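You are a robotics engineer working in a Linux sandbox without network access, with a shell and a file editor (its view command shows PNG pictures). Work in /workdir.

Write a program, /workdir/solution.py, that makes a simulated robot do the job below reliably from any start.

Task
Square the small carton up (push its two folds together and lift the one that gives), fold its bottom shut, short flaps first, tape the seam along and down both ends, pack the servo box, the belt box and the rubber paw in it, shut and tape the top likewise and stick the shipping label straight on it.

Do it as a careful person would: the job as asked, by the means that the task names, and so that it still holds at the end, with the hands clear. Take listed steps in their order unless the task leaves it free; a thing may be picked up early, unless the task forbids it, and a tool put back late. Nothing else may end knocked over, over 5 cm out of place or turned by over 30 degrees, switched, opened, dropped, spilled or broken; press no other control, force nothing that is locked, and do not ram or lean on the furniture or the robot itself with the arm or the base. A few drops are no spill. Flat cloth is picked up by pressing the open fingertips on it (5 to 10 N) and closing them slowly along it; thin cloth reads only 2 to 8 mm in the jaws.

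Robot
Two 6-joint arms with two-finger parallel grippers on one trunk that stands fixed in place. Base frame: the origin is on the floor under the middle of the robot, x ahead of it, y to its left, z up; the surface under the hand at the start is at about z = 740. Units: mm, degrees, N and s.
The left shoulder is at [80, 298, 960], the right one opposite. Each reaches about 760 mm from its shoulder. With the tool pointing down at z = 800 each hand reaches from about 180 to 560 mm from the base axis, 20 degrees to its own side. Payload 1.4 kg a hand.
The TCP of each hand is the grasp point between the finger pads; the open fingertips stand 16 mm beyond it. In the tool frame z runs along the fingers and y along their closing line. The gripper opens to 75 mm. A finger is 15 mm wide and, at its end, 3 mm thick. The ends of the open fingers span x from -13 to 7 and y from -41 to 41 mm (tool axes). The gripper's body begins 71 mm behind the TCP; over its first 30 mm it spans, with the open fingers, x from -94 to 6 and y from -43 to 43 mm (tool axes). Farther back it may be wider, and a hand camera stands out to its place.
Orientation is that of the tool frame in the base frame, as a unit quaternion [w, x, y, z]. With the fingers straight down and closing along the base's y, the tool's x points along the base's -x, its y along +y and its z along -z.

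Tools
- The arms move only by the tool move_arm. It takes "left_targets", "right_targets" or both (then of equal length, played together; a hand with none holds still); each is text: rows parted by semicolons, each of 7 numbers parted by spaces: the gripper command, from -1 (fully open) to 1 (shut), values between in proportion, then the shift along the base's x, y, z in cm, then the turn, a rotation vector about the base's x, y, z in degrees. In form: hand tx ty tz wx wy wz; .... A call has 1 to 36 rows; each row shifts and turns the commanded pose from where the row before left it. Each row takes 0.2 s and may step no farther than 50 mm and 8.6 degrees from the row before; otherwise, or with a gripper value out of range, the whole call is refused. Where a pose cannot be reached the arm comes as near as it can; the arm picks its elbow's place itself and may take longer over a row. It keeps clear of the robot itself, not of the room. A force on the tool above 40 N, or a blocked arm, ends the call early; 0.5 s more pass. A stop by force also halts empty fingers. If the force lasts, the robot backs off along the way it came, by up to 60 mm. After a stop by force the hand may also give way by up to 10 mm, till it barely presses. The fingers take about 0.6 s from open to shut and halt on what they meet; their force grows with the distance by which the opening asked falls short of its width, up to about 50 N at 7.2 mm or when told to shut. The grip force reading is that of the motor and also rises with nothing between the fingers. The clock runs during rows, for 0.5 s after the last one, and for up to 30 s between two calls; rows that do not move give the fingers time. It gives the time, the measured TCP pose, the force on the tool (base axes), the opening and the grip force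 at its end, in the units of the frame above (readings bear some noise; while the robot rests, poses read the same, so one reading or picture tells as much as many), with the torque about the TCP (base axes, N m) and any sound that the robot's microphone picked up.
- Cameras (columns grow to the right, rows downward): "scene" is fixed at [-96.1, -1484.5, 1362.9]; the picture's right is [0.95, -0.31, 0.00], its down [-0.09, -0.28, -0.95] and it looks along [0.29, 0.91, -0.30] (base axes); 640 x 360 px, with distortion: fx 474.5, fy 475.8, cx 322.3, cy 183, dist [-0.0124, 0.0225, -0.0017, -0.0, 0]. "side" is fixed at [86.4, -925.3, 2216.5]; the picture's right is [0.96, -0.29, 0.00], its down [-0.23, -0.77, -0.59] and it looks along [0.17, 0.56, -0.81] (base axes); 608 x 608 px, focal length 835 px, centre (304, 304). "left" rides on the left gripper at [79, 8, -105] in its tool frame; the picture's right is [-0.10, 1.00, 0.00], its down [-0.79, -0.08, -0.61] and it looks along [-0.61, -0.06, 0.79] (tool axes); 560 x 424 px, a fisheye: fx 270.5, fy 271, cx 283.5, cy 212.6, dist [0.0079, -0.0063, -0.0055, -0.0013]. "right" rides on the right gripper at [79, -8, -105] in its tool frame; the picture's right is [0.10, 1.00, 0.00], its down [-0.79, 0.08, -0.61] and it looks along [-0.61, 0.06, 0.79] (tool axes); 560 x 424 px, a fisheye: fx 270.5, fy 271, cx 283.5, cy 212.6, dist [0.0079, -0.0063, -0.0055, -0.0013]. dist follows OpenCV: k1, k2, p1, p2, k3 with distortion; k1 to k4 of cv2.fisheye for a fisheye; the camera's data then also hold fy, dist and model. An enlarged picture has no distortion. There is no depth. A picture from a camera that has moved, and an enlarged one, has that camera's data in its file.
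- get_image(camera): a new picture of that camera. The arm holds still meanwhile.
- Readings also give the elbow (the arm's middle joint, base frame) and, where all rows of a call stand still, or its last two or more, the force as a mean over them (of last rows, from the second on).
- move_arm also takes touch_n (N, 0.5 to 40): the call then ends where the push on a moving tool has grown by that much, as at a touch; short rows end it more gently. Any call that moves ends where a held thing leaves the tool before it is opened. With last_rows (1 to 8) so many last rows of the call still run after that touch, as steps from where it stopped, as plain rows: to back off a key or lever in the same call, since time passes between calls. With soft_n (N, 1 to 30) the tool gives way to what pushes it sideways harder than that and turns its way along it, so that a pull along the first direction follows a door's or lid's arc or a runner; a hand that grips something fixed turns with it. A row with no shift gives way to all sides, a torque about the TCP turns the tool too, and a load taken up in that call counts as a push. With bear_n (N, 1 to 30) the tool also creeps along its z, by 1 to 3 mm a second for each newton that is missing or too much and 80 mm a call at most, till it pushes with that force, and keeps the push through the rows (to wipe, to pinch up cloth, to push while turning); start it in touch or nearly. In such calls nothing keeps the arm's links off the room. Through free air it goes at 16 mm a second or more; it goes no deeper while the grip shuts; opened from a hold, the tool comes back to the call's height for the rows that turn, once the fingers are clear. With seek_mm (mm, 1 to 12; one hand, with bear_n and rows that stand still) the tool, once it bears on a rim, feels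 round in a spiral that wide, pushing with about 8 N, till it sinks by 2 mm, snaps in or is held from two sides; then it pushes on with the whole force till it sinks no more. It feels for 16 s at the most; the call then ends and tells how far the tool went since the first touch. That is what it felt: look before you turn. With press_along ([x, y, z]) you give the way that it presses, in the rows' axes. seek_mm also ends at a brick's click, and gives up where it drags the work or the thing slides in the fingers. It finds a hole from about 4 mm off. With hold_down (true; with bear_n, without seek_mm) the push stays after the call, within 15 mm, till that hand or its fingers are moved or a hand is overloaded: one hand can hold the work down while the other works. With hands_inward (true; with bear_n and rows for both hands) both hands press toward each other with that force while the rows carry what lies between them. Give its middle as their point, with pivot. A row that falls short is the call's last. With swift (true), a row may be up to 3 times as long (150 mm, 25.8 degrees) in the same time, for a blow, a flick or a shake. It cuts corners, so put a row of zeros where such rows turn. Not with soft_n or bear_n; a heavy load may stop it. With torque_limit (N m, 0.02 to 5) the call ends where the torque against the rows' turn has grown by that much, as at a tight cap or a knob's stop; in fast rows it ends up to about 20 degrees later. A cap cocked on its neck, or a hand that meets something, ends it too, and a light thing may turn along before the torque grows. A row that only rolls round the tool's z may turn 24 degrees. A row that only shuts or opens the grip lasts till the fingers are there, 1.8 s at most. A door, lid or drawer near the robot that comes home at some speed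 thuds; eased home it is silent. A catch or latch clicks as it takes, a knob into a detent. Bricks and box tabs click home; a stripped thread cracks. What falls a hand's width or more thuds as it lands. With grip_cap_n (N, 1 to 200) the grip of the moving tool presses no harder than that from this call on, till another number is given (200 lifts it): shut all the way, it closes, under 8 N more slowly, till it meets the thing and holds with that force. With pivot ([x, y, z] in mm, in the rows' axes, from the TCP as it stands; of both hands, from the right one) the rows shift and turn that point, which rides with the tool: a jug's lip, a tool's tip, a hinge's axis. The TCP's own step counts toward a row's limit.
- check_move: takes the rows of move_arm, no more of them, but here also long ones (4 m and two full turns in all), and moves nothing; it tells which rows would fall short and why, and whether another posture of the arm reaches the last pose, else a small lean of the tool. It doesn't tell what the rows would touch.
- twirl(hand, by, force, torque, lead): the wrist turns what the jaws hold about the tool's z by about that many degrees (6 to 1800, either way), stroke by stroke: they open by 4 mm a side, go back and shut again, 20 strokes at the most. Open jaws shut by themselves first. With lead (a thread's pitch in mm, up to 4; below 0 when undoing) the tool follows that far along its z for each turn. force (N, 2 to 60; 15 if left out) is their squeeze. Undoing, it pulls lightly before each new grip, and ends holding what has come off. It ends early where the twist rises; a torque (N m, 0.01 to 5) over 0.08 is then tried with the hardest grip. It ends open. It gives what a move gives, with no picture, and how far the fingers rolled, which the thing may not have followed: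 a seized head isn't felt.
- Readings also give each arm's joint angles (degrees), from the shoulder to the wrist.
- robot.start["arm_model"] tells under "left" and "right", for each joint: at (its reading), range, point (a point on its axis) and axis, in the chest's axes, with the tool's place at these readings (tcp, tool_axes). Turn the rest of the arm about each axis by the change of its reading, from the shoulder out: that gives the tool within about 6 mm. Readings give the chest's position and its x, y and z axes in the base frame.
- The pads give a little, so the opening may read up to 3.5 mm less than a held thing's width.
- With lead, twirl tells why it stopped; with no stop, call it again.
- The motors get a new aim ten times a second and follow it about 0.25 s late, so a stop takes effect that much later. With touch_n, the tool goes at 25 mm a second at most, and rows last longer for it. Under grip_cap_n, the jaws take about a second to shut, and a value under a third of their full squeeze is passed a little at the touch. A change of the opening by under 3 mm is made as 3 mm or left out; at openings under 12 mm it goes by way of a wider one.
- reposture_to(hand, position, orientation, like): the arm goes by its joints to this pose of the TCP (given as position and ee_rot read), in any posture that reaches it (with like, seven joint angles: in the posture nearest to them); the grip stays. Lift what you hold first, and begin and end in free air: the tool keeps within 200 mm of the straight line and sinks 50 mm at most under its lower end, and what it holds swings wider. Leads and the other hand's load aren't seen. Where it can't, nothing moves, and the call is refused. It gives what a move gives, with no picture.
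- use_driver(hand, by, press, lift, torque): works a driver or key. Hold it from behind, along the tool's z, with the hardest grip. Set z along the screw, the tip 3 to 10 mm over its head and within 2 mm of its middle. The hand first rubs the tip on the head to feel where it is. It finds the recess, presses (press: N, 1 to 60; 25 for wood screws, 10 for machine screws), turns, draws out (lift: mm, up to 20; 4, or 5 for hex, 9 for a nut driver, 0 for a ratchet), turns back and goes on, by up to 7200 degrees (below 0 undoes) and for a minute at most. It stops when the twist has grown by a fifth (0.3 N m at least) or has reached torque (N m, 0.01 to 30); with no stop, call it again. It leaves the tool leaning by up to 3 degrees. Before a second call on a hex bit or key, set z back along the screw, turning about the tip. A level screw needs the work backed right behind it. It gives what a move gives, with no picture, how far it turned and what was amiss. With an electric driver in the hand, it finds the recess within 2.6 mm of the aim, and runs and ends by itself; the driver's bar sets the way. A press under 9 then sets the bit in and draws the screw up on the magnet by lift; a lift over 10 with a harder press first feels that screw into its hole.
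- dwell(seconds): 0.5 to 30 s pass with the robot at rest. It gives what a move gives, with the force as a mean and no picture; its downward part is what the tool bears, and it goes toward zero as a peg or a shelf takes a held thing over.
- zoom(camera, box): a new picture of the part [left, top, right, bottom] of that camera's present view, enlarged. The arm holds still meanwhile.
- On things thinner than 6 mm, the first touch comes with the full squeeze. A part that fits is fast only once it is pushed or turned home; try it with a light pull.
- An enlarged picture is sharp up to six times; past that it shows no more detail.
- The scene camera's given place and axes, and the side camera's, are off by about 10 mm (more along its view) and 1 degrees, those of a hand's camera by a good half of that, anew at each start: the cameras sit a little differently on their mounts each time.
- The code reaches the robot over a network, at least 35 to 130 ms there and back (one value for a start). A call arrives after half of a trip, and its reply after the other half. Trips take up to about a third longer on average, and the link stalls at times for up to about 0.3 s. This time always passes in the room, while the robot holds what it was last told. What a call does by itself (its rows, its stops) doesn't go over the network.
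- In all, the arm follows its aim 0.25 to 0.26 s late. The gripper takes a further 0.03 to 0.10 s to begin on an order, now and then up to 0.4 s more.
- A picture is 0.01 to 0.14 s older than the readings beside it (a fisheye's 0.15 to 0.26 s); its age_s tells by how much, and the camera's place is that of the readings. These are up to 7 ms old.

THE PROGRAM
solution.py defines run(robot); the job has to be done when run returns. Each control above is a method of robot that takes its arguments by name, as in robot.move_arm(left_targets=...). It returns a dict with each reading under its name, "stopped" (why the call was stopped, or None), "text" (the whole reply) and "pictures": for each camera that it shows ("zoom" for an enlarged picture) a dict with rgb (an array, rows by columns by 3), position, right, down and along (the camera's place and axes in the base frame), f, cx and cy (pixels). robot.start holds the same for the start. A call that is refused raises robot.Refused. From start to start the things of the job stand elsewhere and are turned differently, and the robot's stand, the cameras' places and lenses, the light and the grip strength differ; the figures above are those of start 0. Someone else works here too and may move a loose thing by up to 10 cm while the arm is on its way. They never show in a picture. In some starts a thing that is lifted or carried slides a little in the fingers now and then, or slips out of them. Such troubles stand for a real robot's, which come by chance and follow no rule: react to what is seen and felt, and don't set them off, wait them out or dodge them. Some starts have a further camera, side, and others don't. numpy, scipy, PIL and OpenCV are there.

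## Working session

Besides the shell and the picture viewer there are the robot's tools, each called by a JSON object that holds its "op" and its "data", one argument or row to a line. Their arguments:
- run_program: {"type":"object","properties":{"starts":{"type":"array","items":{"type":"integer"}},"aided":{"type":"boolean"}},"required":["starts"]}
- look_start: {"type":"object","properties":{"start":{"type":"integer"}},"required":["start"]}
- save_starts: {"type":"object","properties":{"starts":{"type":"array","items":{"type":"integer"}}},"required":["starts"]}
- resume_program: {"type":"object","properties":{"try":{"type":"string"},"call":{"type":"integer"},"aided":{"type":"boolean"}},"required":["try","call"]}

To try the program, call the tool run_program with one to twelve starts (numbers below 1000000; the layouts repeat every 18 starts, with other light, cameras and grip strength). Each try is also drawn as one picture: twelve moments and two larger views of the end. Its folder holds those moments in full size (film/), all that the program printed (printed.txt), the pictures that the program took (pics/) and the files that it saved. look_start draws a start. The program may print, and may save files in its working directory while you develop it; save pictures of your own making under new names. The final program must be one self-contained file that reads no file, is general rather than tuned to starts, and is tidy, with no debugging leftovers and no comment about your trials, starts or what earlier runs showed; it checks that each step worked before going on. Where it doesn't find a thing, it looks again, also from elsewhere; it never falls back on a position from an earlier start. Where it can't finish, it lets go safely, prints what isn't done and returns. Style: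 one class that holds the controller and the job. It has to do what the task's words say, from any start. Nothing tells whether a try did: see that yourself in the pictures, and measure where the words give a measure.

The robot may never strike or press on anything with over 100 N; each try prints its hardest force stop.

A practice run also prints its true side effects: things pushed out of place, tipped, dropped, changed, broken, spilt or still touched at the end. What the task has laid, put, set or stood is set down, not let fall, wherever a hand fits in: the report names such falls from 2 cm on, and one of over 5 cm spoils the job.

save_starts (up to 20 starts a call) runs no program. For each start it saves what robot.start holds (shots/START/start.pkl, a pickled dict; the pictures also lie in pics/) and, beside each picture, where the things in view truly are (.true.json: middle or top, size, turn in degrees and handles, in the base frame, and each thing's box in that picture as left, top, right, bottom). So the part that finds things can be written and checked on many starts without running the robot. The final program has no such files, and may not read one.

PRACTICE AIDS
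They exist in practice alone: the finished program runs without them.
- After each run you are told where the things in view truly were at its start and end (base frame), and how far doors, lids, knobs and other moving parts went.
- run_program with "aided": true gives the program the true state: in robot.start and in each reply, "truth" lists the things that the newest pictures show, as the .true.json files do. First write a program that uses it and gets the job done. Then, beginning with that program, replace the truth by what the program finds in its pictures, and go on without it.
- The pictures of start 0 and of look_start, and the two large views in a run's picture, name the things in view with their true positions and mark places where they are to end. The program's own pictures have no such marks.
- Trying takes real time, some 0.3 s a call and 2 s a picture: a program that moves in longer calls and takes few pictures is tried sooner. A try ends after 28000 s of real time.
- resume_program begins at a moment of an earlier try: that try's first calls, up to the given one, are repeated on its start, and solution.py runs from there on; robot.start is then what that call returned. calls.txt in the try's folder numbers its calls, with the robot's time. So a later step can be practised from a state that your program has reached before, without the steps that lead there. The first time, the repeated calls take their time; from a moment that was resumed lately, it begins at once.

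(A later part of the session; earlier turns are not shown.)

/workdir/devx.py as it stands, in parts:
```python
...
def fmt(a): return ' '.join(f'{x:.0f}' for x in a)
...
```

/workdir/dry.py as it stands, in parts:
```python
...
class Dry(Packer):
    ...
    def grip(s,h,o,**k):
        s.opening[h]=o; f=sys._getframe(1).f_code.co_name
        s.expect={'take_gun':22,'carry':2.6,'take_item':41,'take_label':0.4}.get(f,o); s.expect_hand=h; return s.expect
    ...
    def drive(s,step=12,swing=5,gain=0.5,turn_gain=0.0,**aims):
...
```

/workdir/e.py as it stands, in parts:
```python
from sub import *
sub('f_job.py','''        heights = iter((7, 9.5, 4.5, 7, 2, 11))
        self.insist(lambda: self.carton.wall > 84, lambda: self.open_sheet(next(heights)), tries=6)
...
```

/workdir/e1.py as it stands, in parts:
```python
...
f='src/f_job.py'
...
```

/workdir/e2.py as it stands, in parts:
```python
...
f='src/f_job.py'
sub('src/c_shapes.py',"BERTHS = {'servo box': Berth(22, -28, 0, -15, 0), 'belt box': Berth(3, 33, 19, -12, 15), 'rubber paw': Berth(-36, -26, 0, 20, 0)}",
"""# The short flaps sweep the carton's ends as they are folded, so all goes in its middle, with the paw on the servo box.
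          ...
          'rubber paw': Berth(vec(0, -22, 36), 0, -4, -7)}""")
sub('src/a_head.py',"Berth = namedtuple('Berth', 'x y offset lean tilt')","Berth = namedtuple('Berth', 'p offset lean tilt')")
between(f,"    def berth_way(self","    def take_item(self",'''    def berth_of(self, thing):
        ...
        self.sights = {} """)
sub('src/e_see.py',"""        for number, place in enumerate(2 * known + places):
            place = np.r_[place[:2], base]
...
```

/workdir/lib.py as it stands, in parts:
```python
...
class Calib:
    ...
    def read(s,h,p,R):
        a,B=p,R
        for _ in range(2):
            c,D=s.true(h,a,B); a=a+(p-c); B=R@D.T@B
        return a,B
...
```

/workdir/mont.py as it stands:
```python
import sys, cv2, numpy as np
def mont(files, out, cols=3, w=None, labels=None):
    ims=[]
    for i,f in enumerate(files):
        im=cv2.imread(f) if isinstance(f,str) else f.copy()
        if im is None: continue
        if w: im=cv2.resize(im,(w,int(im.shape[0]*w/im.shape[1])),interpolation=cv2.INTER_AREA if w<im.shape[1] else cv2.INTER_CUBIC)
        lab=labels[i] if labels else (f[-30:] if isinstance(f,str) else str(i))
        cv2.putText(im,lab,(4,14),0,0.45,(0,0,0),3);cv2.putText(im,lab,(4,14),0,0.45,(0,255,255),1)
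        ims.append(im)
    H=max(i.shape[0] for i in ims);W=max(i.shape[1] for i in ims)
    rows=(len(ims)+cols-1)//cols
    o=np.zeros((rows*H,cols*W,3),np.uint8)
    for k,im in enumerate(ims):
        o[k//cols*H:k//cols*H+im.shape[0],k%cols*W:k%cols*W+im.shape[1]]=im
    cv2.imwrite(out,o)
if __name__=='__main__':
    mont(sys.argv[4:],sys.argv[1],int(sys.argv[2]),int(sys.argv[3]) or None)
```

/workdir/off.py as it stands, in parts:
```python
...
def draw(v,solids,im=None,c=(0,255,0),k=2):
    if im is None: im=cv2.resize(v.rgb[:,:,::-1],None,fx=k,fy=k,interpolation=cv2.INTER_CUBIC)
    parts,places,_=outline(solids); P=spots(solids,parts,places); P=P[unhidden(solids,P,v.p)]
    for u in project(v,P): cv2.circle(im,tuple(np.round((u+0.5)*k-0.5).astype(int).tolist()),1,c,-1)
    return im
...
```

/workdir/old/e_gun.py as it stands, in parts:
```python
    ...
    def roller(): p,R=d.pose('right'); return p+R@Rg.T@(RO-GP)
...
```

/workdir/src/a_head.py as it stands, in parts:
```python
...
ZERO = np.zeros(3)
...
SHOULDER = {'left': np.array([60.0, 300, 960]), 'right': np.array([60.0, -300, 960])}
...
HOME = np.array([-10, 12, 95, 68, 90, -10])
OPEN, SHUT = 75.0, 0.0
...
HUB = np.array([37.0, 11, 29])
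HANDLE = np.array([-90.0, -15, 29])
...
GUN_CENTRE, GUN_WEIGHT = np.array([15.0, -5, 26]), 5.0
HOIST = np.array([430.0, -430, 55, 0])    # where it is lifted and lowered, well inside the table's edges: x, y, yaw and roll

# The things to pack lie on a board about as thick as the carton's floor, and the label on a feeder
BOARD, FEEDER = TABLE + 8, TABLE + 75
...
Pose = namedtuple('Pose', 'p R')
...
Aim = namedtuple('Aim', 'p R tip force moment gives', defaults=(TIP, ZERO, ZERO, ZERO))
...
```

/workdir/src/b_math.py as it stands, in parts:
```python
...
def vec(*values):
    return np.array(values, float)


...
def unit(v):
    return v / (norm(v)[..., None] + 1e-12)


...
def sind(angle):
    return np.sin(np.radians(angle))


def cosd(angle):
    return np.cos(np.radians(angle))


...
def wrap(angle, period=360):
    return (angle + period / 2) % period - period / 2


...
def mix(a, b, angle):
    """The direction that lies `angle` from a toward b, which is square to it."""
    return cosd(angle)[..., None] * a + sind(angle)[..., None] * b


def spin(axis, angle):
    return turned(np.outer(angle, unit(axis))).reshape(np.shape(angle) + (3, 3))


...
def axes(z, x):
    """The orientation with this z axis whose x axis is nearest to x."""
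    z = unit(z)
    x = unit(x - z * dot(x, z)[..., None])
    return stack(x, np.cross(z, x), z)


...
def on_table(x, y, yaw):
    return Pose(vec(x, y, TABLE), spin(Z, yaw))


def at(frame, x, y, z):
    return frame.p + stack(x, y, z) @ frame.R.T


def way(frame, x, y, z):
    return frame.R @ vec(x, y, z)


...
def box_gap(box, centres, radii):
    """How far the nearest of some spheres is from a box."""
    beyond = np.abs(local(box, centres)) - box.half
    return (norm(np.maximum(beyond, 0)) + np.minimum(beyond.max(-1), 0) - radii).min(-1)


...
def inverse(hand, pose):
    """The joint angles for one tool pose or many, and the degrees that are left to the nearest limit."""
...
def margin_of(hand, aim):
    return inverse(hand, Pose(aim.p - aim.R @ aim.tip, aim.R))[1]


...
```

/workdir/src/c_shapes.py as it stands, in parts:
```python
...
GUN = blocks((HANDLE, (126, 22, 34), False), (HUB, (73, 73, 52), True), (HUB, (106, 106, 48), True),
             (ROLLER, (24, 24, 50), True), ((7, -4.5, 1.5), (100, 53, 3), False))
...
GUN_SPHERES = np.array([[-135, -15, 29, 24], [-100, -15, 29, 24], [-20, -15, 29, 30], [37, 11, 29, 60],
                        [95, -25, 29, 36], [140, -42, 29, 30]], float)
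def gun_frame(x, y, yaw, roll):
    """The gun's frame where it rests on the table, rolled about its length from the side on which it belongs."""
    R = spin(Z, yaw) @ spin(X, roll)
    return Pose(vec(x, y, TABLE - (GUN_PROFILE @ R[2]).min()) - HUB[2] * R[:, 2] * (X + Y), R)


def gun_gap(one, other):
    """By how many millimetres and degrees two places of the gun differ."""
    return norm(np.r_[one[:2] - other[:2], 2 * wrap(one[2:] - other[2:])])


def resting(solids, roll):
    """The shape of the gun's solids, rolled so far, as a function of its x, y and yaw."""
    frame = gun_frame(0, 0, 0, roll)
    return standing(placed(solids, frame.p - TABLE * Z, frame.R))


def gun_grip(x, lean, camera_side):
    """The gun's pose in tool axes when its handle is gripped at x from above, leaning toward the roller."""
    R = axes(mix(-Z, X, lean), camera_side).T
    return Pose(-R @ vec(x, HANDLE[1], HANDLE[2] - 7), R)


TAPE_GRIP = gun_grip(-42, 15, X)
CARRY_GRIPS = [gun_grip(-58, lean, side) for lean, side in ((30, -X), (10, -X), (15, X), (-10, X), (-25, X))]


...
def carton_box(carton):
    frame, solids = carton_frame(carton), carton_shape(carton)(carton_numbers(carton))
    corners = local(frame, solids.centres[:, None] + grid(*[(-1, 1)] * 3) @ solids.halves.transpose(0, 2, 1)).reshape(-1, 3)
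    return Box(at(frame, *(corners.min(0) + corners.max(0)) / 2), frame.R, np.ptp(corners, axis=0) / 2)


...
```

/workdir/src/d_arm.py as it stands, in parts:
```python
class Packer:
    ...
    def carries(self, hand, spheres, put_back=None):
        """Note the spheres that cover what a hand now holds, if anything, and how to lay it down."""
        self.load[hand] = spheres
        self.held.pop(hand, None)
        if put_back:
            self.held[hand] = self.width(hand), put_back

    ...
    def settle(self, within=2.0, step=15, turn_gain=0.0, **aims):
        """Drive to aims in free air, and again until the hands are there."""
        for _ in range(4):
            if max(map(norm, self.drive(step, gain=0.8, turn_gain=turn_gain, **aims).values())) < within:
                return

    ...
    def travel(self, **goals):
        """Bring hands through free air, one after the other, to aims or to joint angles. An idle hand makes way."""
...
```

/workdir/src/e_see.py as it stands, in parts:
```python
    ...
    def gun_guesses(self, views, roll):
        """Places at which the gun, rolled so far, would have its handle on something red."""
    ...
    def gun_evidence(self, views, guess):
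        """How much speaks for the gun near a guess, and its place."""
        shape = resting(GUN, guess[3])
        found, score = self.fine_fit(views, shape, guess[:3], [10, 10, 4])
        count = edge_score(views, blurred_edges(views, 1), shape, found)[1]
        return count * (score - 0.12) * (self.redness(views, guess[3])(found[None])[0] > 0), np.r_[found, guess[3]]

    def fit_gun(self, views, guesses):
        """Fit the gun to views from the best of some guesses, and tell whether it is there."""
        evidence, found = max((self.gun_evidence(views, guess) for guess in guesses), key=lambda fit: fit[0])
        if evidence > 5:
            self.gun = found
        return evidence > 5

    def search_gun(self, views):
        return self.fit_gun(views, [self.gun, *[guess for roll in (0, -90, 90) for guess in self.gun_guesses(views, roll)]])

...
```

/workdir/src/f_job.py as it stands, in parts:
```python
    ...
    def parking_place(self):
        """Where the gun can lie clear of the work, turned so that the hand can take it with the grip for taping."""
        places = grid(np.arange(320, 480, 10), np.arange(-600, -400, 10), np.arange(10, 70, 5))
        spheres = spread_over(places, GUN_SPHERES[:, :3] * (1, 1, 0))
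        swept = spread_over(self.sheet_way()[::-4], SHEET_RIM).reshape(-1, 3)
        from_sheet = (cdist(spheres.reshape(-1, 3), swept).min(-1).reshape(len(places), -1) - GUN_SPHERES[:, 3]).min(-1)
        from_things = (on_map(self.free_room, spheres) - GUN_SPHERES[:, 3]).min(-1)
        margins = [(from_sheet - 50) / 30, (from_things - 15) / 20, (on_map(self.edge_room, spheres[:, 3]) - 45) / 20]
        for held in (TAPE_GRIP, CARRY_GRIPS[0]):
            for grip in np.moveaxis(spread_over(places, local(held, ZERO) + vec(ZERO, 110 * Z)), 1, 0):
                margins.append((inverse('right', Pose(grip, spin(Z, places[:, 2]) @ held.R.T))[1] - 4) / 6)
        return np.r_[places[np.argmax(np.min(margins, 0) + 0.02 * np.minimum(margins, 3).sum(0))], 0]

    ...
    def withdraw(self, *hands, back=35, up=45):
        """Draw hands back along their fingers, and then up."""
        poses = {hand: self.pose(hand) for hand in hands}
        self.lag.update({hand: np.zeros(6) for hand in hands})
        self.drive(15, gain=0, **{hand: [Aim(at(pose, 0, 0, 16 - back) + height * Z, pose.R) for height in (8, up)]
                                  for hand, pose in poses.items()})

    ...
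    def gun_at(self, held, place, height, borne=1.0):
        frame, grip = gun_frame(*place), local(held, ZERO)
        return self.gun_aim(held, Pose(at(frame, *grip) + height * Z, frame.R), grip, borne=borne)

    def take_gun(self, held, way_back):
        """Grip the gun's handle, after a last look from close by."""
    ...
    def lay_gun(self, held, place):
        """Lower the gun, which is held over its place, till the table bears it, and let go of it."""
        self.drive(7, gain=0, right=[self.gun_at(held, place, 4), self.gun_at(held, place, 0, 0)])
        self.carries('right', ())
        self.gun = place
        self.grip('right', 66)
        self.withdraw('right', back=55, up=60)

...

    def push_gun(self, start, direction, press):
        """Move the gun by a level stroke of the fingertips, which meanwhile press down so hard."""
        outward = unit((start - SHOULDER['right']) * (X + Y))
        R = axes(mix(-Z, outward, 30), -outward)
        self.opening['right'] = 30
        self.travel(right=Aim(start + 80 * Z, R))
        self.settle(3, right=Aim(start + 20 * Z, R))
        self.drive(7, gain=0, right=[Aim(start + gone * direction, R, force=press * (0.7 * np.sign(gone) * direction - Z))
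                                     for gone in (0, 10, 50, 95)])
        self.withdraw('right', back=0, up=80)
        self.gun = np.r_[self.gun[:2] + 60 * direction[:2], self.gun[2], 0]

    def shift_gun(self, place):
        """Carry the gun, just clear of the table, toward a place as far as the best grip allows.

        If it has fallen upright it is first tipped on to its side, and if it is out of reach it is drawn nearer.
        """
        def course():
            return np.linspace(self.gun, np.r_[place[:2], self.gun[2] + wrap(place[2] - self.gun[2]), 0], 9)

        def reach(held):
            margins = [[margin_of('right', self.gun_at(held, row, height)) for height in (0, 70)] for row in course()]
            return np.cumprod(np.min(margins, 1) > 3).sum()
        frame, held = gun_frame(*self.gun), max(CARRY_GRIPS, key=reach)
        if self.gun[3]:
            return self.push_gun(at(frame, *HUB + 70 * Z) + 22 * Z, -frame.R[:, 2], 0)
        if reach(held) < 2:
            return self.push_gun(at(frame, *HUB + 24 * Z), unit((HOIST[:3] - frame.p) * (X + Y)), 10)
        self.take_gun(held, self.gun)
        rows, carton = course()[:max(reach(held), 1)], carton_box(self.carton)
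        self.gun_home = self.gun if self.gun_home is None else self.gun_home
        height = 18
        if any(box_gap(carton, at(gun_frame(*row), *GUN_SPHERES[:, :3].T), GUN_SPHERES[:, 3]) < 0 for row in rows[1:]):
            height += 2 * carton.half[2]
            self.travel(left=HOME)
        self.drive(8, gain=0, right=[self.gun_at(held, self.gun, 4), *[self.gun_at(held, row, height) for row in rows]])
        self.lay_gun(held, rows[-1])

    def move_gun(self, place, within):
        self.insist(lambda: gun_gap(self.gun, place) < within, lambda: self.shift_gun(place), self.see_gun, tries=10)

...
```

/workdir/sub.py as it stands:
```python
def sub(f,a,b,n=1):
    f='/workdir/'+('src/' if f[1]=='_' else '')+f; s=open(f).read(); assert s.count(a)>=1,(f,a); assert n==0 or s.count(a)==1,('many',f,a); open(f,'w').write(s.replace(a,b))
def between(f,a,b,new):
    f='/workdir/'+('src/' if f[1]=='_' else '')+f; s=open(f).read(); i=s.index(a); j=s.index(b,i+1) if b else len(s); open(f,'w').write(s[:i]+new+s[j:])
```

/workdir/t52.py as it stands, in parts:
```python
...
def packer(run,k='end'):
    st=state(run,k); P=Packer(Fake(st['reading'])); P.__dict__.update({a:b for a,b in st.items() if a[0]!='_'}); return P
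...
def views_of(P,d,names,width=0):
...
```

```bash
cd /workdir && for r in 072_start22 072_start29 080_start47 087_start101 087_start86 087_start93; do echo $r; grep -A7 "right hand has lost" runs/$r/notes.txt | grep -v "^ *File\|^Trace\|\^\^" | cut -c1-120 | head -8; done; grep -H "gun True" runs/074*/notes.txt | cut -c6-130 | head -50; grep -l "def drop" *.py; cat x5.py | head -50
```

```text
072_start22
783   TROUBLE a move ended early: the right hand has lost what it held ['travel', 'follow', 'run_rows']
787   gun True 599 -500 89 ([608.0, -481.0, 769.0], 98.0, 0)
791   carton 0.37 guess 435 -64 -33 93 90 90 90 90 fit 433 -62 -31 92 90 90 90 90 true 436 -42 -29 93 99 97 90 90 z 790 
793   tape seen True True
794 s16 wall 87 b 90 90 90 90 t 99 97 90 90 [470.0, 27.0, 790.0] -29.0 90
== 17 put the tape gun back call 794 t 1625.6 cpu 121
794   TROUBLE the tape gun lies out of reach ['shift_gun']
798   gun True 590 -507 96 ([608.0, -481.0, 769.0], 98.0, 0)
072_start29
309   TROUBLE a move ended early: the right hand has lost what it held ['travel', 'follow', 'run_rows']
314   gun False 326 -599 15 ([347.0, -586.0, 878.0], 16.0, 1)
316   gun False 326 -599 15 ([347.0, -586.0, 878.0], 16.0, 1)
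318   gun False 326 -599 15 ([347.0, -586.0, 878.0], 16.0, 1)
326   gun True 591 -347 -215 ([609.0, -334.0, 801.0], 151.0, 90)
330   carton 0.30 guess 425 -99 -31 89 90 90 90 90 fit 417 -91 -32 87 90 90 90 90 true 429 -82 -30 87 99 99 53 53 z 864 
330   carton 0.37 guess 417 -91 -32 87 90 90 90 90 fit 418 -91 -31 87 94 100 54 54 true 429 -82 -30 87 99 99 53 53 z 864
330   tape seen False False
080_start47
337   TROUBLE a move ended early: the right hand has lost what it held ['once', 'bring_gun_back', 'run_rows']
342   gun True 442 -437 59 0 ([460.0, -429.0, 769.0], 60.0, 0)
344   gun True 442 -438 58 0 ([460.0, -429.0, 769.0], 60.0, 0)
348   carton 0.33 guess 426 -99 -32 89 90 90 90 90 fit 428 -94 -29 87 90 90 90 90 true 443 -85 -28 88 99 99 90 90 z 864 
350   tape seen True True
== 9 tip the carton over call 350 t 763.8 cpu 63
367   carton 0.37 guess 425 -100 -44 87 90 90 90 90 fit 420 -98 -43 88 90 90 90 90 true 433 -88 -41 88 99 98 90 90 z 864
387   carton 0.31 guess 455 -75 -44 92 0 0 0 0 fit 457 -74 -45 92 0 -0 -5 1 true 470 -63 -44 92 0 0 1 1 z 895 1.7s
087_start101
752   TROUBLE a move ended early: the right hand has lost what it held ['once', 'bring_gun_back', 'run_rows']
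757   gun True 443 -440 55 0 ([461.0, -433.0, 769.0], 56.0, 0)
759   gun True 443 -441 55 0 ([461.0, -433.0, 769.0], 56.0, 0)
763   carton 0.41 guess 427 -93 -30 92 90 90 90 90 fit 422 -84 -29 93 90 90 90 90 true 438 -74 -28 93 100 97 90 90 z 790
767   tape seen True True
768 s16 wall 87 b 90 90 90 90 t 100 97 90 90 [471.0, -5.0, 790.0] -28.0 90
== 17 stick the label on call 768 t 1679.5 cpu 168
770   spot label True 552 173 815 4.5 (114, 76, 0) ([560.0, 187.0, 815.0], -85.0, 0)
087_start86
303   TROUBLE a move ended early: the right hand has lost what it held ['travel', 'follow', 'run_rows']
308   gun False 374 -600 29 0 ([444.0, -430.0, 880.0], 54.0, 1)
310   gun True 726 -353 130 0 ([444.0, -430.0, 880.0], 54.0, 1)
312   gun True 733 -352 132 0 ([749.0, -358.0, 769.0], 133.0, 0)
316   carton 0.24 guess 421 -75 -32 88 90 90 90 90 fit 412 -69 -32 86 90 90 90 90 true 429 -73 -33 87 100 99 53 53 z 864
316   carton 0.30 guess 412 -69 -32 86 90 90 90 90 fit 413 -69 -32 86 91 101 54 52 true 429 -73 -33 87 100 99 53 53 z 86
316   tape seen False False
325   gun True 641 -371 135 0 ([658.0, -378.0, 769.0], 135.0, 0)
087_start93
409   TROUBLE a move ended early: the right hand has lost what it held ['travel', 'follow', 'run_rows']
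413   gun True 585 -431 61 0 ([604.0, -435.0, 769.0], 59.0, 0)
415   gun True 594 -433 59 0 ([604.0, -435.0, 769.0], 59.0, 0)
419   carton 0.39 guess 413 -71 -32 87 90 90 90 90 fit 414 -63 -30 87 90 90 90 90 true 425 -62 -29 87 99 96 90 90 z 864 
423   tape seen True True
424 s8 wall 87 b 99 96 90 90 t 0 0 1 1 [385.0, -127.0, 864.0] -29.0 90
== 9 tip the carton over call 424 t 930.4 cpu 106
441   carton 0.32 guess 425 -70 -44 87 90 90 90 90 fit 424 -67 -43 88 90 90 90 90 true 435 -66 -43 87 99 96 90 90 z 864 
074_start23/notes.txt:42   gun True 434 -421 -13 0 ([460.0, -416.0, 769.0], -12.0, 0)
074_start23/notes.txt:48   gun True 431 -420 -14 0 ([460.0, -416.0, 769.0], -12.0, 0)
074_start23/notes.txt:62   gun True 370 -571 30 0 ([398.0, -570.0, 769.0], 32.0, 0)
074_start23/notes.txt:66   gun True 371 -572 30 0 ([398.0, -570.0, 769.0], 32.0, 0)
074_start23/notes.txt:78   gun True 420 -442 53 0 ([446.0, -437.0, 769.0], 56.0, 0)
074_start23/notes.txt:80   gun True 422 -439 53 0 ([446.0, -437.0, 769.0], 56.0, 0)
074_start23/notes.txt:83   gun True 421 -445 54 0 ([446.0, -437.0, 769.0], 56.0, 0)
074_start23/notes.txt:93   gun True 371 -567 30 0 ([399.0, -566.0, 769.0], 31.0, 0)
074_start23/notes.txt:97   gun True 373 -568 29 0 ([399.0, -566.0, 769.0], 31.0, 0)
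074_start23/notes.txt:111   gun True 466 -509 6 -90 ([291.0, -531.0, 963.0], -4.0, 4)
074_start23/notes.txt:119   gun True 400 -217 102 0 ([339.0, -68.0, 973.0], 95.0, 26)
074_start23/notes.txt:121   gun True 309 -379 87 0 ([308.0, -238.0, 975.0], 80.0, 20)
074_start25/notes.txt:42   gun True 529 -394 -20 0 ([529.0, -406.0, 769.0], -22.0, 0)
074_start25/notes.txt:48   gun True 528 -394 -21 0 ([529.0, -406.0, 769.0], -22.0, 0)
074_start25/notes.txt:59   gun True 422 -559 34 0 ([414.0, -569.0, 769.0], 33.0, 0)
074_start25/notes.txt:63   gun True 424 -562 34 0 ([414.0, -569.0, 769.0], 33.0, 0)
074_start25/notes.txt:80   gun True 502 -477 -95 0 ([502.0, -492.0, 769.0], -98.0, 0)
074_start25/notes.txt:82   gun True 504 -478 -96 0 ([502.0, -492.0, 769.0], -98.0, 0)
074_start25/notes.txt:85   gun True 507 -478 -96 0 ([502.0, -492.0, 769.0], -98.0, 0)
074_start25/notes.txt:96   gun True 416 -562 34 0 ([409.0, -572.0, 769.0], 33.0, 0)
074_start25/notes.txt:100   gun True 420 -564 34 0 ([409.0, -572.0, 769.0], 33.0, 0)
074_start25/notes.txt:114   gun True 412 -551 15 -90 ([361.0, -535.0, 938.0], 12.0, 18)
074_start25/notes.txt:116   gun True 266 -594 -163 -90 ([385.0, -464.0, 962.0], 22.0, 41)
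074_start25/notes.txt:118   gun True 259 -596 -163 -90 ([267.0, -601.0, 931.0], 0.0, 33)
074_start32/notes.txt:42   gun True 506 -415 -8 0 ([526.0, -417.0, 769.0], -8.0, 0)
074_start32/notes.txt:48   gun True 504 -416 -8 0 ([526.0, -417.0, 769.0], -8.0, 0)
074_start32/notes.txt:59   gun True 351 -562 24 0 ([368.0, -565.0, 769.0], 24.0, 0)
074_start32/notes.txt:63   gun True 352 -564 24 0 ([368.0, -565.0, 769.0], 24.0, 0)
074_start32/notes.txt:82   gun True 349 -563 23 0 ([366.0, -567.0, 769.0], 23.0, 0)
074_start32/notes.txt:85   gun True 352 -564 24 0 ([366.0, -567.0, 769.0], 23.0, 0)
074_start32/notes.txt:100   gun True 394 -550 3 -90 ([319.0, -542.0, 928.0], -1.0, 24)
074_start32/notes.txt:102   gun True 197 -552 -179 90 ([371.0, -460.0, 946.0], 23.0, 44)
074_start32/notes.txt:104   gun True 183 -535 172 90 ([219.0, -550.0, 934.0], -10.0, 42)
074_start33/notes.txt:42   gun True 462 -450 14 0 ([467.0, -449.0, 769.0], 14.0, 0)
074_start33/notes.txt:48   gun True 461 -451 14 0 ([467.0, -449.0, 769.0], 14.0, 0)
074_start33/notes.txt:59   gun True 340 -599 25 0 ([342.0, -599.0, 769.0], 24.0, 0)
074_start33/notes.txt:63   gun True 342 -601 25 0 ([342.0, -599.0, 769.0], 24.0, 0)
074_start33/notes.txt:81   gun True 334 -599 25 0 ([334.0, -601.0, 769.0], 25.0, 0)
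074_start33/notes.txt:84   gun True 335 -601 25 0 ([334.0, -601.0, 769.0], 25.0, 0)
074_start33/notes.txt:98   gun True 371 -604 -5 90 ([320.0, -580.0, 867.0], -3.0, 38)
074_start33/notes.txt:100   gun True 349 -598 2 90 ([368.0, -530.0, 877.0], 6.0, 59)
x5.py
class Dev(Dev):
    def drag_gun(s): note(s.robot.n, 'drag'); super().drag_gun()
    def lay_gun(s, held, place): note(s.robot.n, 'lay', fmt(place)); super().lay_gun(held, place)
    def tumble(s, rng, to):
        roll = s.gun[3]; best = None
        for _ in range(1500):
            held = gun_grip(*CARRY_GRIPS[rng.integers(5)], roll)
            place = vec(rng.uniform(400, 500), rng.uniform(-480, -400), s.gun[2] + rng.uniform(-150, 150), to)
            rows = np.vstack([np.linspace(s.gun, np.r_[place[:3], roll], 7), np.linspace(np.r_[place[:3], roll], place, 5)[1:]])
            if min(margin_of('right', s.gun_at(held, r, h)) for r in rows for h in (0, 70)) > 8: break
        else: return note('no way to tumble')
        s.take_gun(held, s.gun)
        s.drive(8, gain=0, right=[s.gun_at(held, s.gun, 4), *[s.gun_at(held, r, 25) for r in rows]])
        note('== tumble', fmt(place), s.robot.n)
        s.lay_gun(held, place)
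    def steps(s):
        L = super().steps()
        def drops():
            rng = np.random.default_rng(int(abs(s.robot.start['right_position'][1] * 100)))
            for rolls in ((-86,), (-86, -145), (88,)):
                for roll in rolls:
                    try: s.tumble(rng, roll)
                    except RuntimeError: s.let_go()
                    s.see_gun(); s.shot('tumbled', target=vec(*s.gun[:2], 780), w=60)
                s.park_gun()
        return L[:2] + [('drops', drops)]
```

```bash
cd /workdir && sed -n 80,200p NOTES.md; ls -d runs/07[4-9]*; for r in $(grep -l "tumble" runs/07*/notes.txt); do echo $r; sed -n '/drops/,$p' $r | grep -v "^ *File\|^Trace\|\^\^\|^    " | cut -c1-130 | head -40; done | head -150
```

```text
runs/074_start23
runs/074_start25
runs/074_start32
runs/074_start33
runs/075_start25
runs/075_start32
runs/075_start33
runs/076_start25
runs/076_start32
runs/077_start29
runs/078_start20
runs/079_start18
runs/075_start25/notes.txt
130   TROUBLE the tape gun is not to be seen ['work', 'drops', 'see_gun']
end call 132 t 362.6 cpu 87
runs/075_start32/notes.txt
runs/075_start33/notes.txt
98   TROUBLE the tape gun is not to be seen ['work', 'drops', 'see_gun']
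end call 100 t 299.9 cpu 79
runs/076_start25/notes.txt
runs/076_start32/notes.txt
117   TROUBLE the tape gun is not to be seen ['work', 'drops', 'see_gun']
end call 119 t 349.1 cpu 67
```

```bash
cd /workdir && for r in runs/07[56]*; do echo $r; sed -n '/== 1/,$p' $r/notes.txt | grep -v "^ *File\|^Trace\|\^\^\|^    " | cut -c1-110 | tail -n +4| head -30; done; grep -n "def gun_grip" -A12 runs/076_start25/solution.py; grep -n "def shift_gun" -A32 runs/076_start25/solution.py
```

```text
runs/075_start25
59   gun True 422 -556 34 0 ([415.0, -566.0, 769.0], 33.0, 0)
61   gun True 423 -559 34 0 ([415.0, -566.0, 769.0], 33.0, 0)
== tumble 430 -450 -32 75 67
67 lay 430 -450 -32 75
72   gun True 392 -405 -9 0 ([387.0, -414.0, 769.0], -10.0, 0)
74   gun True 392 -404 -8 0 ([387.0, -414.0, 769.0], -10.0, 0)
76 tumbled wall 2 b 0 0 0 0 t 0 0 0 0 [489.0, -31.0, 742.0] -83.0 0
78   gun True 387 -405 -9 0 ([387.0, -414.0, 769.0], -10.0, 0)
84 lay 420 -560 35 0
89   gun True 422 -554 34 0 ([414.0, -564.0, 769.0], 33.0, 0)
91   gun True 423 -557 34 0 ([414.0, -564.0, 769.0], 33.0, 0)
== tumble 483 -452 -0 -75 97
97 lay 483 -452 -0 -75
102   gun True 475 -282 78 0 ([446.0, -357.0, 927.0], 48.0, 55)
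104   gun True 480 -351 -98 -90 ([417.0, -177.0, 901.0], 97.0, 79)
106   gun False 480 -351 -98 -90 ([429.0, -306.0, 927.0], 90.0, 47)
108   gun True 448 -307 72 0 ([415.0, -389.0, 927.0], 44.0, 52)
110   gun True 446 -138 81 -180 ([398.0, -211.0, 907.0], 54.0, 56)
112   gun True 290 -52 159 -90 ([325.0, -83.0, 896.0], 177.0, 77)
114   gun False 290 -52 159 -90 ([201.0, -57.0, 937.0], 117.0, 63)
116   gun True 354 -146 104 0 ([347.0, -172.0, 898.0], 76.0, 68)
118   gun True 314 -179 -87 90 ([227.0, -94.0, 873.0], 107.0, 73)
120   gun True 171 -105 162 90 ([216.0, -126.0, 884.0], -174.0, 75)
122   gun True 153 -25 127 90 ([200.0, -163.0, 919.0], 5.0, 102)
124   gun True 403 -12 -21 -90 ([358.0, -26.0, 889.0], -12.0, 125)
126   gun True 370 -9 -16 -90 ([333.0, -21.0, 910.0], -10.0, 124)
128   gun True 334 26 17 -90 ([283.0, 13.0, 891.0], -8.0, 128)
130   gun True 356 7 -7 -90 ([293.0, -26.0, 913.0], 18.0, 108)
130   TROUBLE the tape gun is not to be seen ['work', 'drops', 'see_gun']
end call 132 t 362.6 cpu 87
runs/075_start32
60   gun True 361 -561 24 0 ([378.0, -563.0, 769.0], 24.0, 0)
62   gun True 362 -562 24 0 ([378.0, -563.0, 769.0], 24.0, 0)
== tumble 474 -425 -49 75 68
68 lay 474 -425 -49 75
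73   gun True 470 -402 -36 0 ([488.0, -405.0, 769.0], -35.0, 0)
75   gun True 470 -400 -36 0 ([488.0, -405.0, 769.0], -35.0, 0)
77 tumbled wall 2 b 0 0 0 0 t 0 0 0 0 [509.0, -70.0, 742.0] -68.0 0
79   gun True 467 -398 -35 0 ([488.0, -405.0, 769.0], -35.0, 0)
85 lay 360 -560 25 0
90   gun True 360 -557 25 0 ([376.0, -560.0, 769.0], 25.0, 0)
92   gun True 360 -559 25 0 ([376.0, -560.0, 769.0], 25.0, 0)
== tumble 428 -458 -16 -75 98
98 lay 428 -458 -16 -75
103   gun True 412 -448 57 -90 ([352.0, -546.0, 918.0], -105.0, 60)
105   gun True 404 -476 50 0 ([350.0, -488.0, 957.0], -115.0, 43)
107   gun False 404 -476 50 0 ([298.0, -543.0, 890.0], 171.0, 59)
109   gun True 331 -531 -148 0 ([326.0, -543.0, 894.0], -137.0, 65)
111   gun True 207 -571 -157 0 ([209.0, -581.0, 878.0], -152.0, 67)
113   gun True 219 -563 -160 0 ([130.0, -578.0, 914.0], -135.0, 51)
114 tumbled wall 2 b 0 0 0 0 t 0 0 0 0 [509.0, -70.0, 742.0] -68.0 0
117   gun False 219 -563 -160 0 ([130.0, -578.0, 914.0], -135.0, 51)
117   TROUBLE the tape gun is no longer where it was ['shift_gun', 'take_gun']
121   gun False 219 -563 -160 0 ([130.0, -578.0, 914.0], -135.0, 51)
123   gun False 219 -563 -160 0 ([130.0, -578.0, 914.0], -135.0, 51)
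125   gun False 219 -563 -160 0 ([130.0, -578.0, 914.0], -135.0, 51)
126   TROUBLE a move ended early: right hand out of reach, approached as far as the arm can: row 21 (row 21: t
end call 128 t 354.1 cpu 72
runs/075_start33
58   gun True 426 -598 29 0 ([427.0, -598.0, 769.0], 29.0, 0)
61   gun True 424 -599 29 0 ([427.0, -598.0, 769.0], 29.0, 0)
== tumble 410 -416 171 75 69
69 lay 410 -416 171 75
74   gun True 366 -405 -114 -90 ([330.0, -440.0, 1040.0], -128.0, 17)
76   gun False 366 -405 -114 -90 ([358.0, -347.0, 1040.0], -83.0, 37)
78   gun True 534 -627 139 -90 ([368.0, -497.0, 1024.0], -118.0, 21)
80   gun True 606 -717 162 -90 ([454.0, -644.0, 1035.0], -104.0, 22)
82   gun True 504 -425 75 90 ([545.0, -640.0, 1028.0], -104.0, 40)
84   gun False 504 -425 75 90 ([471.0, -493.0, 1029.0], -84.0, 13)
86   gun True 572 -326 -162 0 ([383.0, -265.0, 1036.0], -79.0, 27)
88   gun True 510 -345 -78 90 ([495.0, -342.0, 1012.0], -82.0, 27)
90   gun False 510 -345 -78 90 ([507.0, -284.0, 1038.0], -45.0, 31)
92   gun True 398 -62 -12 90 ([314.0, -40.0, 1030.0], -17.0, 54)
94   gun True 368 -86 -14 -90 ([324.0, -45.0, 1046.0], -8.0, 39)
96   gun True 220 -57 167 -90 ([322.0, -38.0, 1040.0], -7.0, 45)
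98   gun True 209 -63 166 0 ([219.0, -112.0, 1057.0], -24.0, 24)
98   TROUBLE the tape gun is not to be seen ['work', 'drops', 'see_gun']
end call 100 t 299.9 cpu 79
runs/076_start25
60   gun True 400 -565 35 0 ([394.0, -575.0, 769.0], 33.0, 0)
62   gun True 403 -567 35 0 ([394.0, -575.0, 769.0], 33.0, 0)
== tumble 494 -438 -10 -86 68
68 lay 494 -438 -10 -86
73   gun True 464 -315 71 -90 ([448.0, -363.0, 952.0], 28.0, 60)
75   gun True 483 -276 74 -90 ([389.0, -220.0, 933.0], 122.0, 82)
77   gun True 398 -195 97 90 ([419.0, -263.0, 957.0], 97.0, 59)
79   gun True 420 -323 76 0 ([387.0, -407.0, 939.0], 43.0, 65)
81   gun True 335 -182 103 90 ([356.0, -252.0, 921.0], 53.0, 68)
83   gun True 313 -86 90 90 ([240.0, -133.0, 922.0], -161.0, 80)
85   gun True 319 -164 -69 90 ([225.0, -109.0, 954.0], 120.0, 67)
87   gun True 323 -142 124 -180 ([342.0, -196.0, 930.0], 69.0, 78)
89   gun True 226 -31 142 0 ([217.0, -105.0, 909.0], 89.0, 81)
91   gun True 179 26 89 90 ([184.0, -39.0, 922.0], -77.0, 92)
92   TROUBLE a move ended early: right hand out of reach, approached as far as the arm can: row 7 (row 7: the 
end call 94 t 272.9 cpu 67
runs/076_start32
59   gun True 351 -557 24 0 ([367.0, -560.0, 769.0], 24.0, 0)
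62   gun True 350 -560 24 0 ([367.0, -560.0, 769.0], 24.0, 0)
== tumble 446 -425 122 -86 68
68 lay 446 -425 122 -86
73   gun True 516 -443 91 0 ([532.0, -447.0, 771.0], 94.0, 3)
75   gun True 516 -442 93 0 ([532.0, -447.0, 771.0], 94.0, 3)
77 tumbled wall 2 b 0 0 0 0 t 0 0 0 0 [508.0, -69.0, 746.0] -67.0 2
79   gun True 519 -445 95 0 ([532.0, -447.0, 771.0], 94.0, 3)
86 lay 350 -560 25 0
91   gun True 351 -561 26 0 ([366.0, -564.0, 769.0], 26.0, 0)
93   gun True 350 -561 27 0 ([366.0, -564.0, 769.0], 26.0, 0)
== tumble 483 -412 146 -86 100
100 lay 483 -412 146 -86
105   gun False 483 -412 146 -90 ([387.0, -406.0, 982.0], 46.0, 18)
107   gun False 483 -412 146 -90 ([360.0, -469.0, 973.0], 39.0, 18)
109   gun False 483 -412 146 -90 ([360.0, -263.0, 972.0], 84.0, 14)
111   gun True 424 92 44 90 ([361.0, -61.0, 968.0], 109.0, 10)
113   gun True 306 -88 -90 -90 ([333.0, 47.0, 985.0], 114.0, 11)
115   gun True 489 -509 -66 -90 ([254.0, -76.0, 969.0], 113.0, 14)
117   gun True 466 -375 118 90 ([453.0, -519.0, 959.0], 23.0, 14)
117   TROUBLE the tape gun is not to be seen ['work', 'drops', 'see_gun']
end call 119 t 349.1 cpu 67
569:def gun_grip(x, lean, camera_side, roll=0):
570-    """The gun's pose in tool axes when its handle is gripped at x from above, leaning toward the roller."""
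571-    R = axes(mix(-Z, X, lean), camera_side).T @ spin(X, roll)
572-    return Pose(-R @ (vec(x - 14 * bool(roll), *HANDLE[1:]) - 7 * spin(X, roll)[2]), R)
573-
574-
575-TAPE_GRIP = gun_grip(-42, 15, X)
576-CARRY_GRIPS = [(-58, lean, side) for lean, side in ((30, -X), (10, -X), (15, X), (-10, X), (-25, X))]
577-
578-
579-FLAT = Carton(0, 0, 0, 2.0, np.zeros(4), True, False)
580-SHEET_RIM = np.vstack([grid(np.linspace(-185, 185, 19), (-124, 124), 0), grid((-185, 185), np.linspace(-104, 104, 11), 0)])
581-
1432:    def shift_gun(self, place):
1433-        """Carry the gun, just clear of the table, toward a place as far as the best grip allows."""
1434-        roll = self.gun[3]
1435-        goal = RIGHTING if roll else place
1436-
1437-        def course():
1438-            rows = np.linspace(self.gun, np.r_[goal[:2], self.gun[2] + wrap(goal[2] - self.gun[2]), roll], 9)
1439-            return np.vstack([rows, np.linspace(rows[-1], np.r_[rows[-1, :3], ROLL_ON[roll]], 5)[1:]])
1440-
1441-        def reach(held):
1442-            margins = [[margin_of('right', self.gun_at(held, row, height)) for height in (0, 70)] for row in course()]
1443-            count = np.cumprod(np.min(margins, 1) > 3).sum()
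1444-            return count if count == len(margins) else min(count, 9)
1445-        held = max((gun_grip(*grip, roll) for grip in CARRY_GRIPS), key=reach)
1446-        count = reach(held)
1447-        if count < 2:
1448-            return self.drag_gun()
1449-        self.take_gun(held, self.gun)
1450-        rows, carton = course()[:count], carton_box(self.carton)
1451-        self.gun_home = self.gun if self.gun_home is None else self.gun_home
1452-        height = 18
1453-        if min(box_gap(carton, at(gun_frame(*row), *GUN_SPHERES[:, :3].T), GUN_SPHERES[:, 3]) for row in rows[1:]) < 0:
1454-            height += 2 * carton.half[2]
1455-            self.travel(left=HOME)
1456-        self.drive(8, gain=0, right=[self.gun_at(held, self.gun, 4), *[self.gun_at(held, row, height) for row in rows]])
1457-        self.lay_gun(held, rows[-1])
1458-
1459-    def move_gun(self, place, within):
1460-        self.insist(lambda: gun_gap(self.gun, place) < within, lambda: self.shift_gun(place), self.see_gun, tries=10)
1461-
1462-    def park_gun(self):
1463-        self.park = self.parking_place() if self.park is None else self.park
1464-        self.move_gun(self.park, 20)
```

```bash
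cd /workdir && cat > t53.py <<'E'
exec(open('off.py').read())
res=[]
for x in range(380,500,20):
  for y in range(-480,-380,20):
    for yaw in range(-180,180,10):
      for side in (X,-X):
        fr=on_table(x,y,yaw); L=30
        path=[(-105,140,L),(-105,29,L),(-90,150,L),(-66,295,L),(-66,295,0),(-66,295,-L)]+[(-155+260*cosd(a),260*sind(a)+27*cosd(a),-L) for a in (70,40,20,0)]+[(130,140,-L)]
        P=Pose(np.array([at(fr,s,15,z) for s,z,l in path]),np.array([fr.R@axes(mix(-Z,X,l),side) for s,z,l in path]))
        m=inverse('right',P)[1]
        res.append((m.min(),x,y,yaw,side[0],m.argmin()))
res.sort(reverse=True)
for r in res[:12]: print(r)
print()
for r in [r for r in res if r[1] in(420,440) and r[2]==-440 and r[0]>0]: print(r)
E
python3 t53.py
```

```text
(np.float64(-5.102174743894864), 380, -400, 60, np.float64(-1.0), np.int64(3))
(np.float64(-6.786201764191745), 400, -400, 60, np.float64(-1.0), np.int64(5))
(np.float64(-6.9718282863406245), 380, -460, 50, np.float64(-1.0), np.int64(5))
(np.float64(-7.410777473716934), 400, -420, 60, np.float64(-1.0), np.int64(3))
(np.float64(-7.504627435173674), 380, -420, 60, np.float64(-1.0), np.int64(3))
(np.float64(-7.7071592187102596), 380, -480, 50, np.float64(-1.0), np.int64(3))
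(np.float64(-8.037077849586538), 380, -440, 50, np.float64(-1.0), np.int64(5))
(np.float64(-8.483587354649657), 400, -440, 60, np.float64(1.0), np.int64(10))
(np.float64(-8.624051948236456), 380, -440, 60, np.float64(1.0), np.int64(10))
(np.float64(-8.748447214576174), 380, -420, -100, np.float64(-1.0), np.int64(3))
(np.float64(-8.802319873013815), 380, -400, -100, np.float64(1.0), np.int64(3))
(np.float64(-9.186847859985548), 420, -440, 60, np.float64(1.0), np.int64(5))
```

```bash
cd /workdir && cat > t53.py <<'E'
exec(open('off.py').read())
def m(fr,s,z,l,side): return inverse('right',Pose(at(fr,s,15,z),fr.R@axes(mix(-Z,X,l),side)))[1]
for x,y,yaw in ((480,-440,160),(500,-440,160),(460,-440,140),(460,-440,180),(450,-440,-160)):
  for side in (X,-X):
    fr=on_table(x,y,yaw); print(x,y,yaw,side[0])
    for s,z in ((-105,29),(-105,140),(-60,200),(-66,295),(0,295),(-66,254),(44,187),(105,29),(130,140)):
        ok=[l for l in range(-85,50,5) if m(fr,s,z,l,side)>4]; print('   ',s,z,(min(ok),max(ok)) if ok else None,end='')
    print()
E
python3 t53.py
```

```text
480 -440 160 1.0
    -105 29 (-80, -20)    -105 140 (-85, -25)    -60 200 (-85, -20)    -66 295 (-85, -35)    0 295 (-85, -20)    -66 254 (-85, -25)    44 187 (-85, 0)    105 29 (-60, 30)    130 140 (-65, 20)
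480 -440 160 -1.0
    -105 29 None    -105 140 None    -60 200 None    -66 295 None    0 295 None    -66 254 None    44 187 None    105 29 None    130 140 None
500 -440 160 1.0
    -105 29 (-85, -25)    -105 140 (-85, -30)    -60 200 (-85, -25)    -66 295 (-85, -35)    0 295 (-85, -25)    -66 254 (-85, -30)    44 187 (-85, 0)    105 29 (-60, 25)    130 140 (-70, 20)
500 -440 160 -1.0
    -105 29 None    -105 140 None    -60 200 None    -66 295 None    0 295 None    -66 254 None    44 187 None    105 29 None    130 140 None
460 -440 140 1.0
    -105 29 (-80, -10)    -105 140 (-85, -20)    -60 200 (-85, -15)    -66 295 (-85, -30)    0 295 (-85, -20)    -66 254 (-85, -20)    44 187 (-85, 5)    105 29 (-65, 35)    130 140 (-70, 25)
460 -440 140 -1.0
    -105 29 None    -105 140 None    -60 200 None    -66 295 None    0 295 None    -66 254 None    44 187 None    105 29 None    130 140 None
460 -440 180 1.0
    -105 29 (-80, -15)    -105 140 (-85, -20)    -60 200 (-85, -15)    -66 295 (-85, -30)    0 295 (-85, -20)    -66 254 (-85, -25)    44 187 (-85, 5)    105 29 (-65, 35)    130 140 (-75, 25)
460 -440 180 -1.0
    -105 29 None    -105 140 None    -60 200 None    -66 295 None    0 295 None    -66 254 None    44 187 None    105 29 None    130 140 None
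450 -440 -160 1.0
    -105 29 (-85, -10)    -105 140 (-85, -15)    -60 200 (-85, -10)    -66 295 (-85, -30)    0 295 (-85, -20)    -66 254 (-85, -20)    44 187 (-85, 5)    105 29 (-85, 40)    130 140 (-85, 30)
450 -440 -160 -1.0
    -105 29 None    -105 140 None    -60 200 None    -66 295 None    0 295 None    -66 254 None    44 187 None    105 29 (-70, -20)    130 140 (-80, -10)
```

```bash
cd /workdir && cat > /tmp/p1.py <<'E'
from sub import *
sub('c_shapes.py','''def gun_grip(x, lean, camera_side):
    """The gun's pose in tool axes when its handle is gripped at x from above, leaning toward the roller."""
    R = axes(mix(-Z, X, lean), camera_side).T
    return Pose(-R @ vec(x, HANDLE[1], HANDLE[2] - 7), R)


TAPE_GRIP = gun_grip(-42, 15, X)
CARRY_GRIPS = [gun_grip(-58, lean, side) for lean, side in ((30, -X), (10, -X), (15, X), (-10, X), (-25, X))]
''','''def gun_grip(x, lean, camera_side, roll=0):
    """The gun's pose in tool axes when its handle is gripped at x from above, leaning toward the roller."""
    R = axes(mix(-Z, X, lean), camera_side).T @ spin(X, roll)
    return Pose(-R @ vec(x, HANDLE[1], HANDLE[2] - 7 * cosd(roll)), R)


TAPE_GRIP, SWING_GRIP = gun_grip(-42, 15, X), gun_grip(-105, -25, X, 180)
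CARRY_GRIPS = {roll: [gun_grip(x, lean, side, roll) for lean, side in ((30, -X), (10, -X), (15, X), (-10, X), (-25, X))]
               for roll, x in ((0, -58), (180, -70))}
''')
sub('a_head.py','''x, y, yaw and roll
''','''x, y, yaw and roll
TURNOVER = np.array([465.0, -440, 165, 180])    # where it is turned over if it has fallen on its wrong side
''')
sub('f_job.py','CARRY_GRIPS[0]):','CARRY_GRIPS[0][0]):')
between('f_job.py','    def push_gun(self','    def move_gun(self','''    def push_gun(self, start, direction, press):
        """Move the gun by a level stroke of the fingertips, which meanwhile press down so hard."""
        outward = unit((start - SHOULDER['right']) * (X + Y))
        R = axes(mix(-Z, outward, 30), -outward)
        self.opening['right'] = 30
        self.travel(right=Aim(start + 80 * Z, R))
        self.settle(3, right=Aim(start + 20 * Z, R))
        self.drive(7, gain=0, right=[Aim(start + gone * direction, R, force=press * (0.7 * np.sign(gone) * direction - Z))
                                     for gone in (0, 10, 50, 95)])
        self.withdraw('right', back=0, up=80)
        self.gun = self.gun + np.r_[60 * direction, 0]

    def turn_gun_over(self):
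        """Lift the gun by the end of its handle, so that it swings down in the jaws, and lay it down the other way."""
        self.take_gun(SWING_GRIP, self.gun)
        frame = on_table(*self.gun[:3])
        stages = [(-105, 30, 25), (-85, 160, 27), (-66, 295, 37), (-66, 295, 78)]
        stages += [(260 * cosd(angle) - 155, 260 * sind(angle) + 25 * cosd(angle), 28 + angle / 2) for angle in range(70, -1, -14)]
        self.carries('right', ())
        self.grip('right', SHUT, grip_cap_n=20)
        self.drive(10, gain=0, right=[Aim(at(frame, x, -HANDLE[1], z), frame.R @ axes(mix(-Z, -X, lean), X), ZERO,
                                          GUN_WEIGHT * min(z / 295, 1) * Z) for x, z, lean in stages])
        self.gun = self.gun - (0, 0, 180, 180)
        self.grip('right', 66, grip_cap_n=200)
        self.withdraw('right', back=55, up=60)

    def shift_gun(self, place):
        """Carry the gun, just clear of the table, toward a place as far as the best grip allows.

        If it has fallen upright or on its wrong side it is first laid right, and if it is out of reach it is drawn nearer.
        """
        frame, roll = gun_frame(*self.gun), self.gun[3]
        if abs(roll) == 90:
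            return self.push_gun(at(frame, *HUB + 70 * Z) + 22 * Z, -frame.R[:, 2], 0)
        if gun_gap(self.gun, TURNOVER) < 30:
            return self.turn_gun_over()
        goal = TURNOVER if roll else place

        def course():
            return np.linspace(self.gun, np.r_[goal[:2], self.gun[2] + wrap(goal[2] - self.gun[2]), roll], 9)

        def reach(held):
            margins = [[margin_of('right', self.gun_at(held, row, height)) for height in (0, 70)] for row in course()]
            return np.cumprod(np.min(margins, 1) > 3).sum()
        held = max(CARRY_GRIPS[roll], key=reach)
        if reach(held) < 2:
            return self.push_gun(at(frame, *HUB) + 24 * Z, unit((HOIST[:3] - frame.p) * (X + Y)), 10)
        self.take_gun(held, self.gun)
        rows, carton = course()[:max(reach(held), 1)], carton_box(self.carton)
        self.gun_home = self.gun if self.gun_home is None else self.gun_home
        height = 18
        if any(box_gap(carton, at(gun_frame(*row), *GUN_SPHERES[:, :3].T), GUN_SPHERES[:, 3]) < 0 for row in rows[1:]):
            height += 2 * carton.half[2]
            self.travel(left=HOME)
        self.drive(8, gain=0, right=[self.gun_at(held, self.gun, 4), *[self.gun_at(held, row, height) for row in rows]])
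        self.lay_gun(held, rows[-1])

''')
sub('e_see.py','''        return self.fit_gun(views, [self.gun, *[guess for roll in (0, -90, 90) for guess in self.gun_guesses(views, roll)]])''',
'''        return self.fit_gun(views, sum((self.gun_guesses(views, roll) for roll in (0, -90, 90, 180)), [self.gun]))''')
E
cat sub.py; python3 /tmp/p1.py; sed -n '/def push_gun/,/def turn_gun_over/p' src/f_job.py | tail -4; grep -n "def move_gun" -B3 src/f_job.py
cat > t54.py <<'E'
from t52 import *
P=packer('093_start121','9'); d='runs/092_start121'; ims=[]
for names in (['386_right'],['388_right'],['402_right'],['402_right','404_right'],['406_right'],['409_right'],['413_right'],['415_right'],['424_right'],['428_right'],['432_right'],['511_right']):
    V=[views_of(P,d,[n])[0] for n in names]; P.gun=vec(353,-598,25,0); t=time.time()
    ev={}
    for roll in (0,-90,90,180): ev[roll]=max((P.gun_evidence(V,g) for g in P.gun_guesses(V,roll)),key=lambda f:f[0])
    print(names,*[f'| {e:.1f} {fmt(g)}' for e,g in ev.values()],round(time.time()-t,1))
    g=max(ev.values(),key=lambda f:f[0])[1]; ims.append(draw(V[-1],resting(GUN,g[3])(g[:3]),k=1))
mont(ims,'v/a.png',4)
E
python3 t54.py
```

```text
def sub(f,a,b,n=1):
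    f='/workdir/'+('src/' if f[1]=='_' else '')+f; s=open(f).read(); assert s.count(a)>=1,(f,a); assert n==0 or s.count(a)==1,('many',f,a); open(f,'w').write(s.replace(a,b))
def between(f,a,b,new):
    f='/workdir/'+('src/' if f[1]=='_' else '')+f; s=open(f).read(); i=s.index(a); j=s.index(b,i+1) if b else len(s); open(f,'w').write(s[:i]+new+s[j:])
        self.withdraw('right', back=0, up=80)
        self.gun = self.gun + np.r_[60 * direction, 0]

    def turn_gun_over(self):
219-        self.drive(8, gain=0, right=[self.gun_at(held, self.gun, 4), *[self.gun_at(held, row, height) for row in rows]])
220-        self.lay_gun(held, rows[-1])
221-
222:    def move_gun(self, place, within):
['386_right'] | 0.0 658 -467 72 0 | 12.3 600 -465 88 -90 | 13.7 613 -459 98 90 | 25.8 650 -465 93 180 3.3
['388_right'] | 0.0 651 -463 82 0 | 9.2 635 -661 -86 -90 | 10.0 631 -665 -94 90 | 24.9 654 -469 95 180 3.4
['402_right'] | 6.7 616 -466 92 0 | 6.8 601 -664 -92 -90 | 14.6 628 -488 96 90 | 27.0 649 -470 91 180 3.1
['402_right', '404_right'] | 0.0 587 -475 107 0 | 0.0 637 -468 71 -90 | 0.0 662 -665 -84 90 | 48.8 652 -470 94 180 6.6
['406_right'] | 12.8 660 -651 -87 0 | 13.9 620 -478 92 -90 | 14.5 630 -491 95 90 | 30.2 647 -475 91 180 4.7
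['409_right'] | 0.0 642 -465 79 0 | 12.7 603 -468 88 -90 | 11.5 610 -461 91 90 | 29.7 643 -470 89 180 6.1
['413_right'] | 0.0 682 -678 -80 0 | 0.0 661 -658 -81 -90 | 0.0 664 -672 -83 90 | 24.2 653 -471 93 180 5.9
['415_right'] | 8.0 611 -479 93 0 | 0.0 612 -749 -93 -90 | 7.8 628 -478 93 90 | 7.3 637 -476 95 180 3.2
['424_right'] | 12.6 641 -465 79 0 | 14.0 602 -466 88 -90 | 12.0 610 -461 90 90 | 29.3 643 -468 90 180 3.0
['428_right'] | 8.8 674 -665 -83 0 | 0.0 642 -661 -92 -90 | 9.3 662 -664 -84 90 | 21.9 654 -473 94 180 2.7
['432_right'] | 7.2 629 -477 91 0 | 4.6 630 -665 -85 -90 | 6.1 633 -480 94 90 | 7.2 643 -478 95 180 2.1
['511_right'] | 7.0 683 -677 -80 0 | 0.0 640 -481 93 -90 | 20.2 636 -457 97 90 | 23.5 653 -471 93 180 1.9
```

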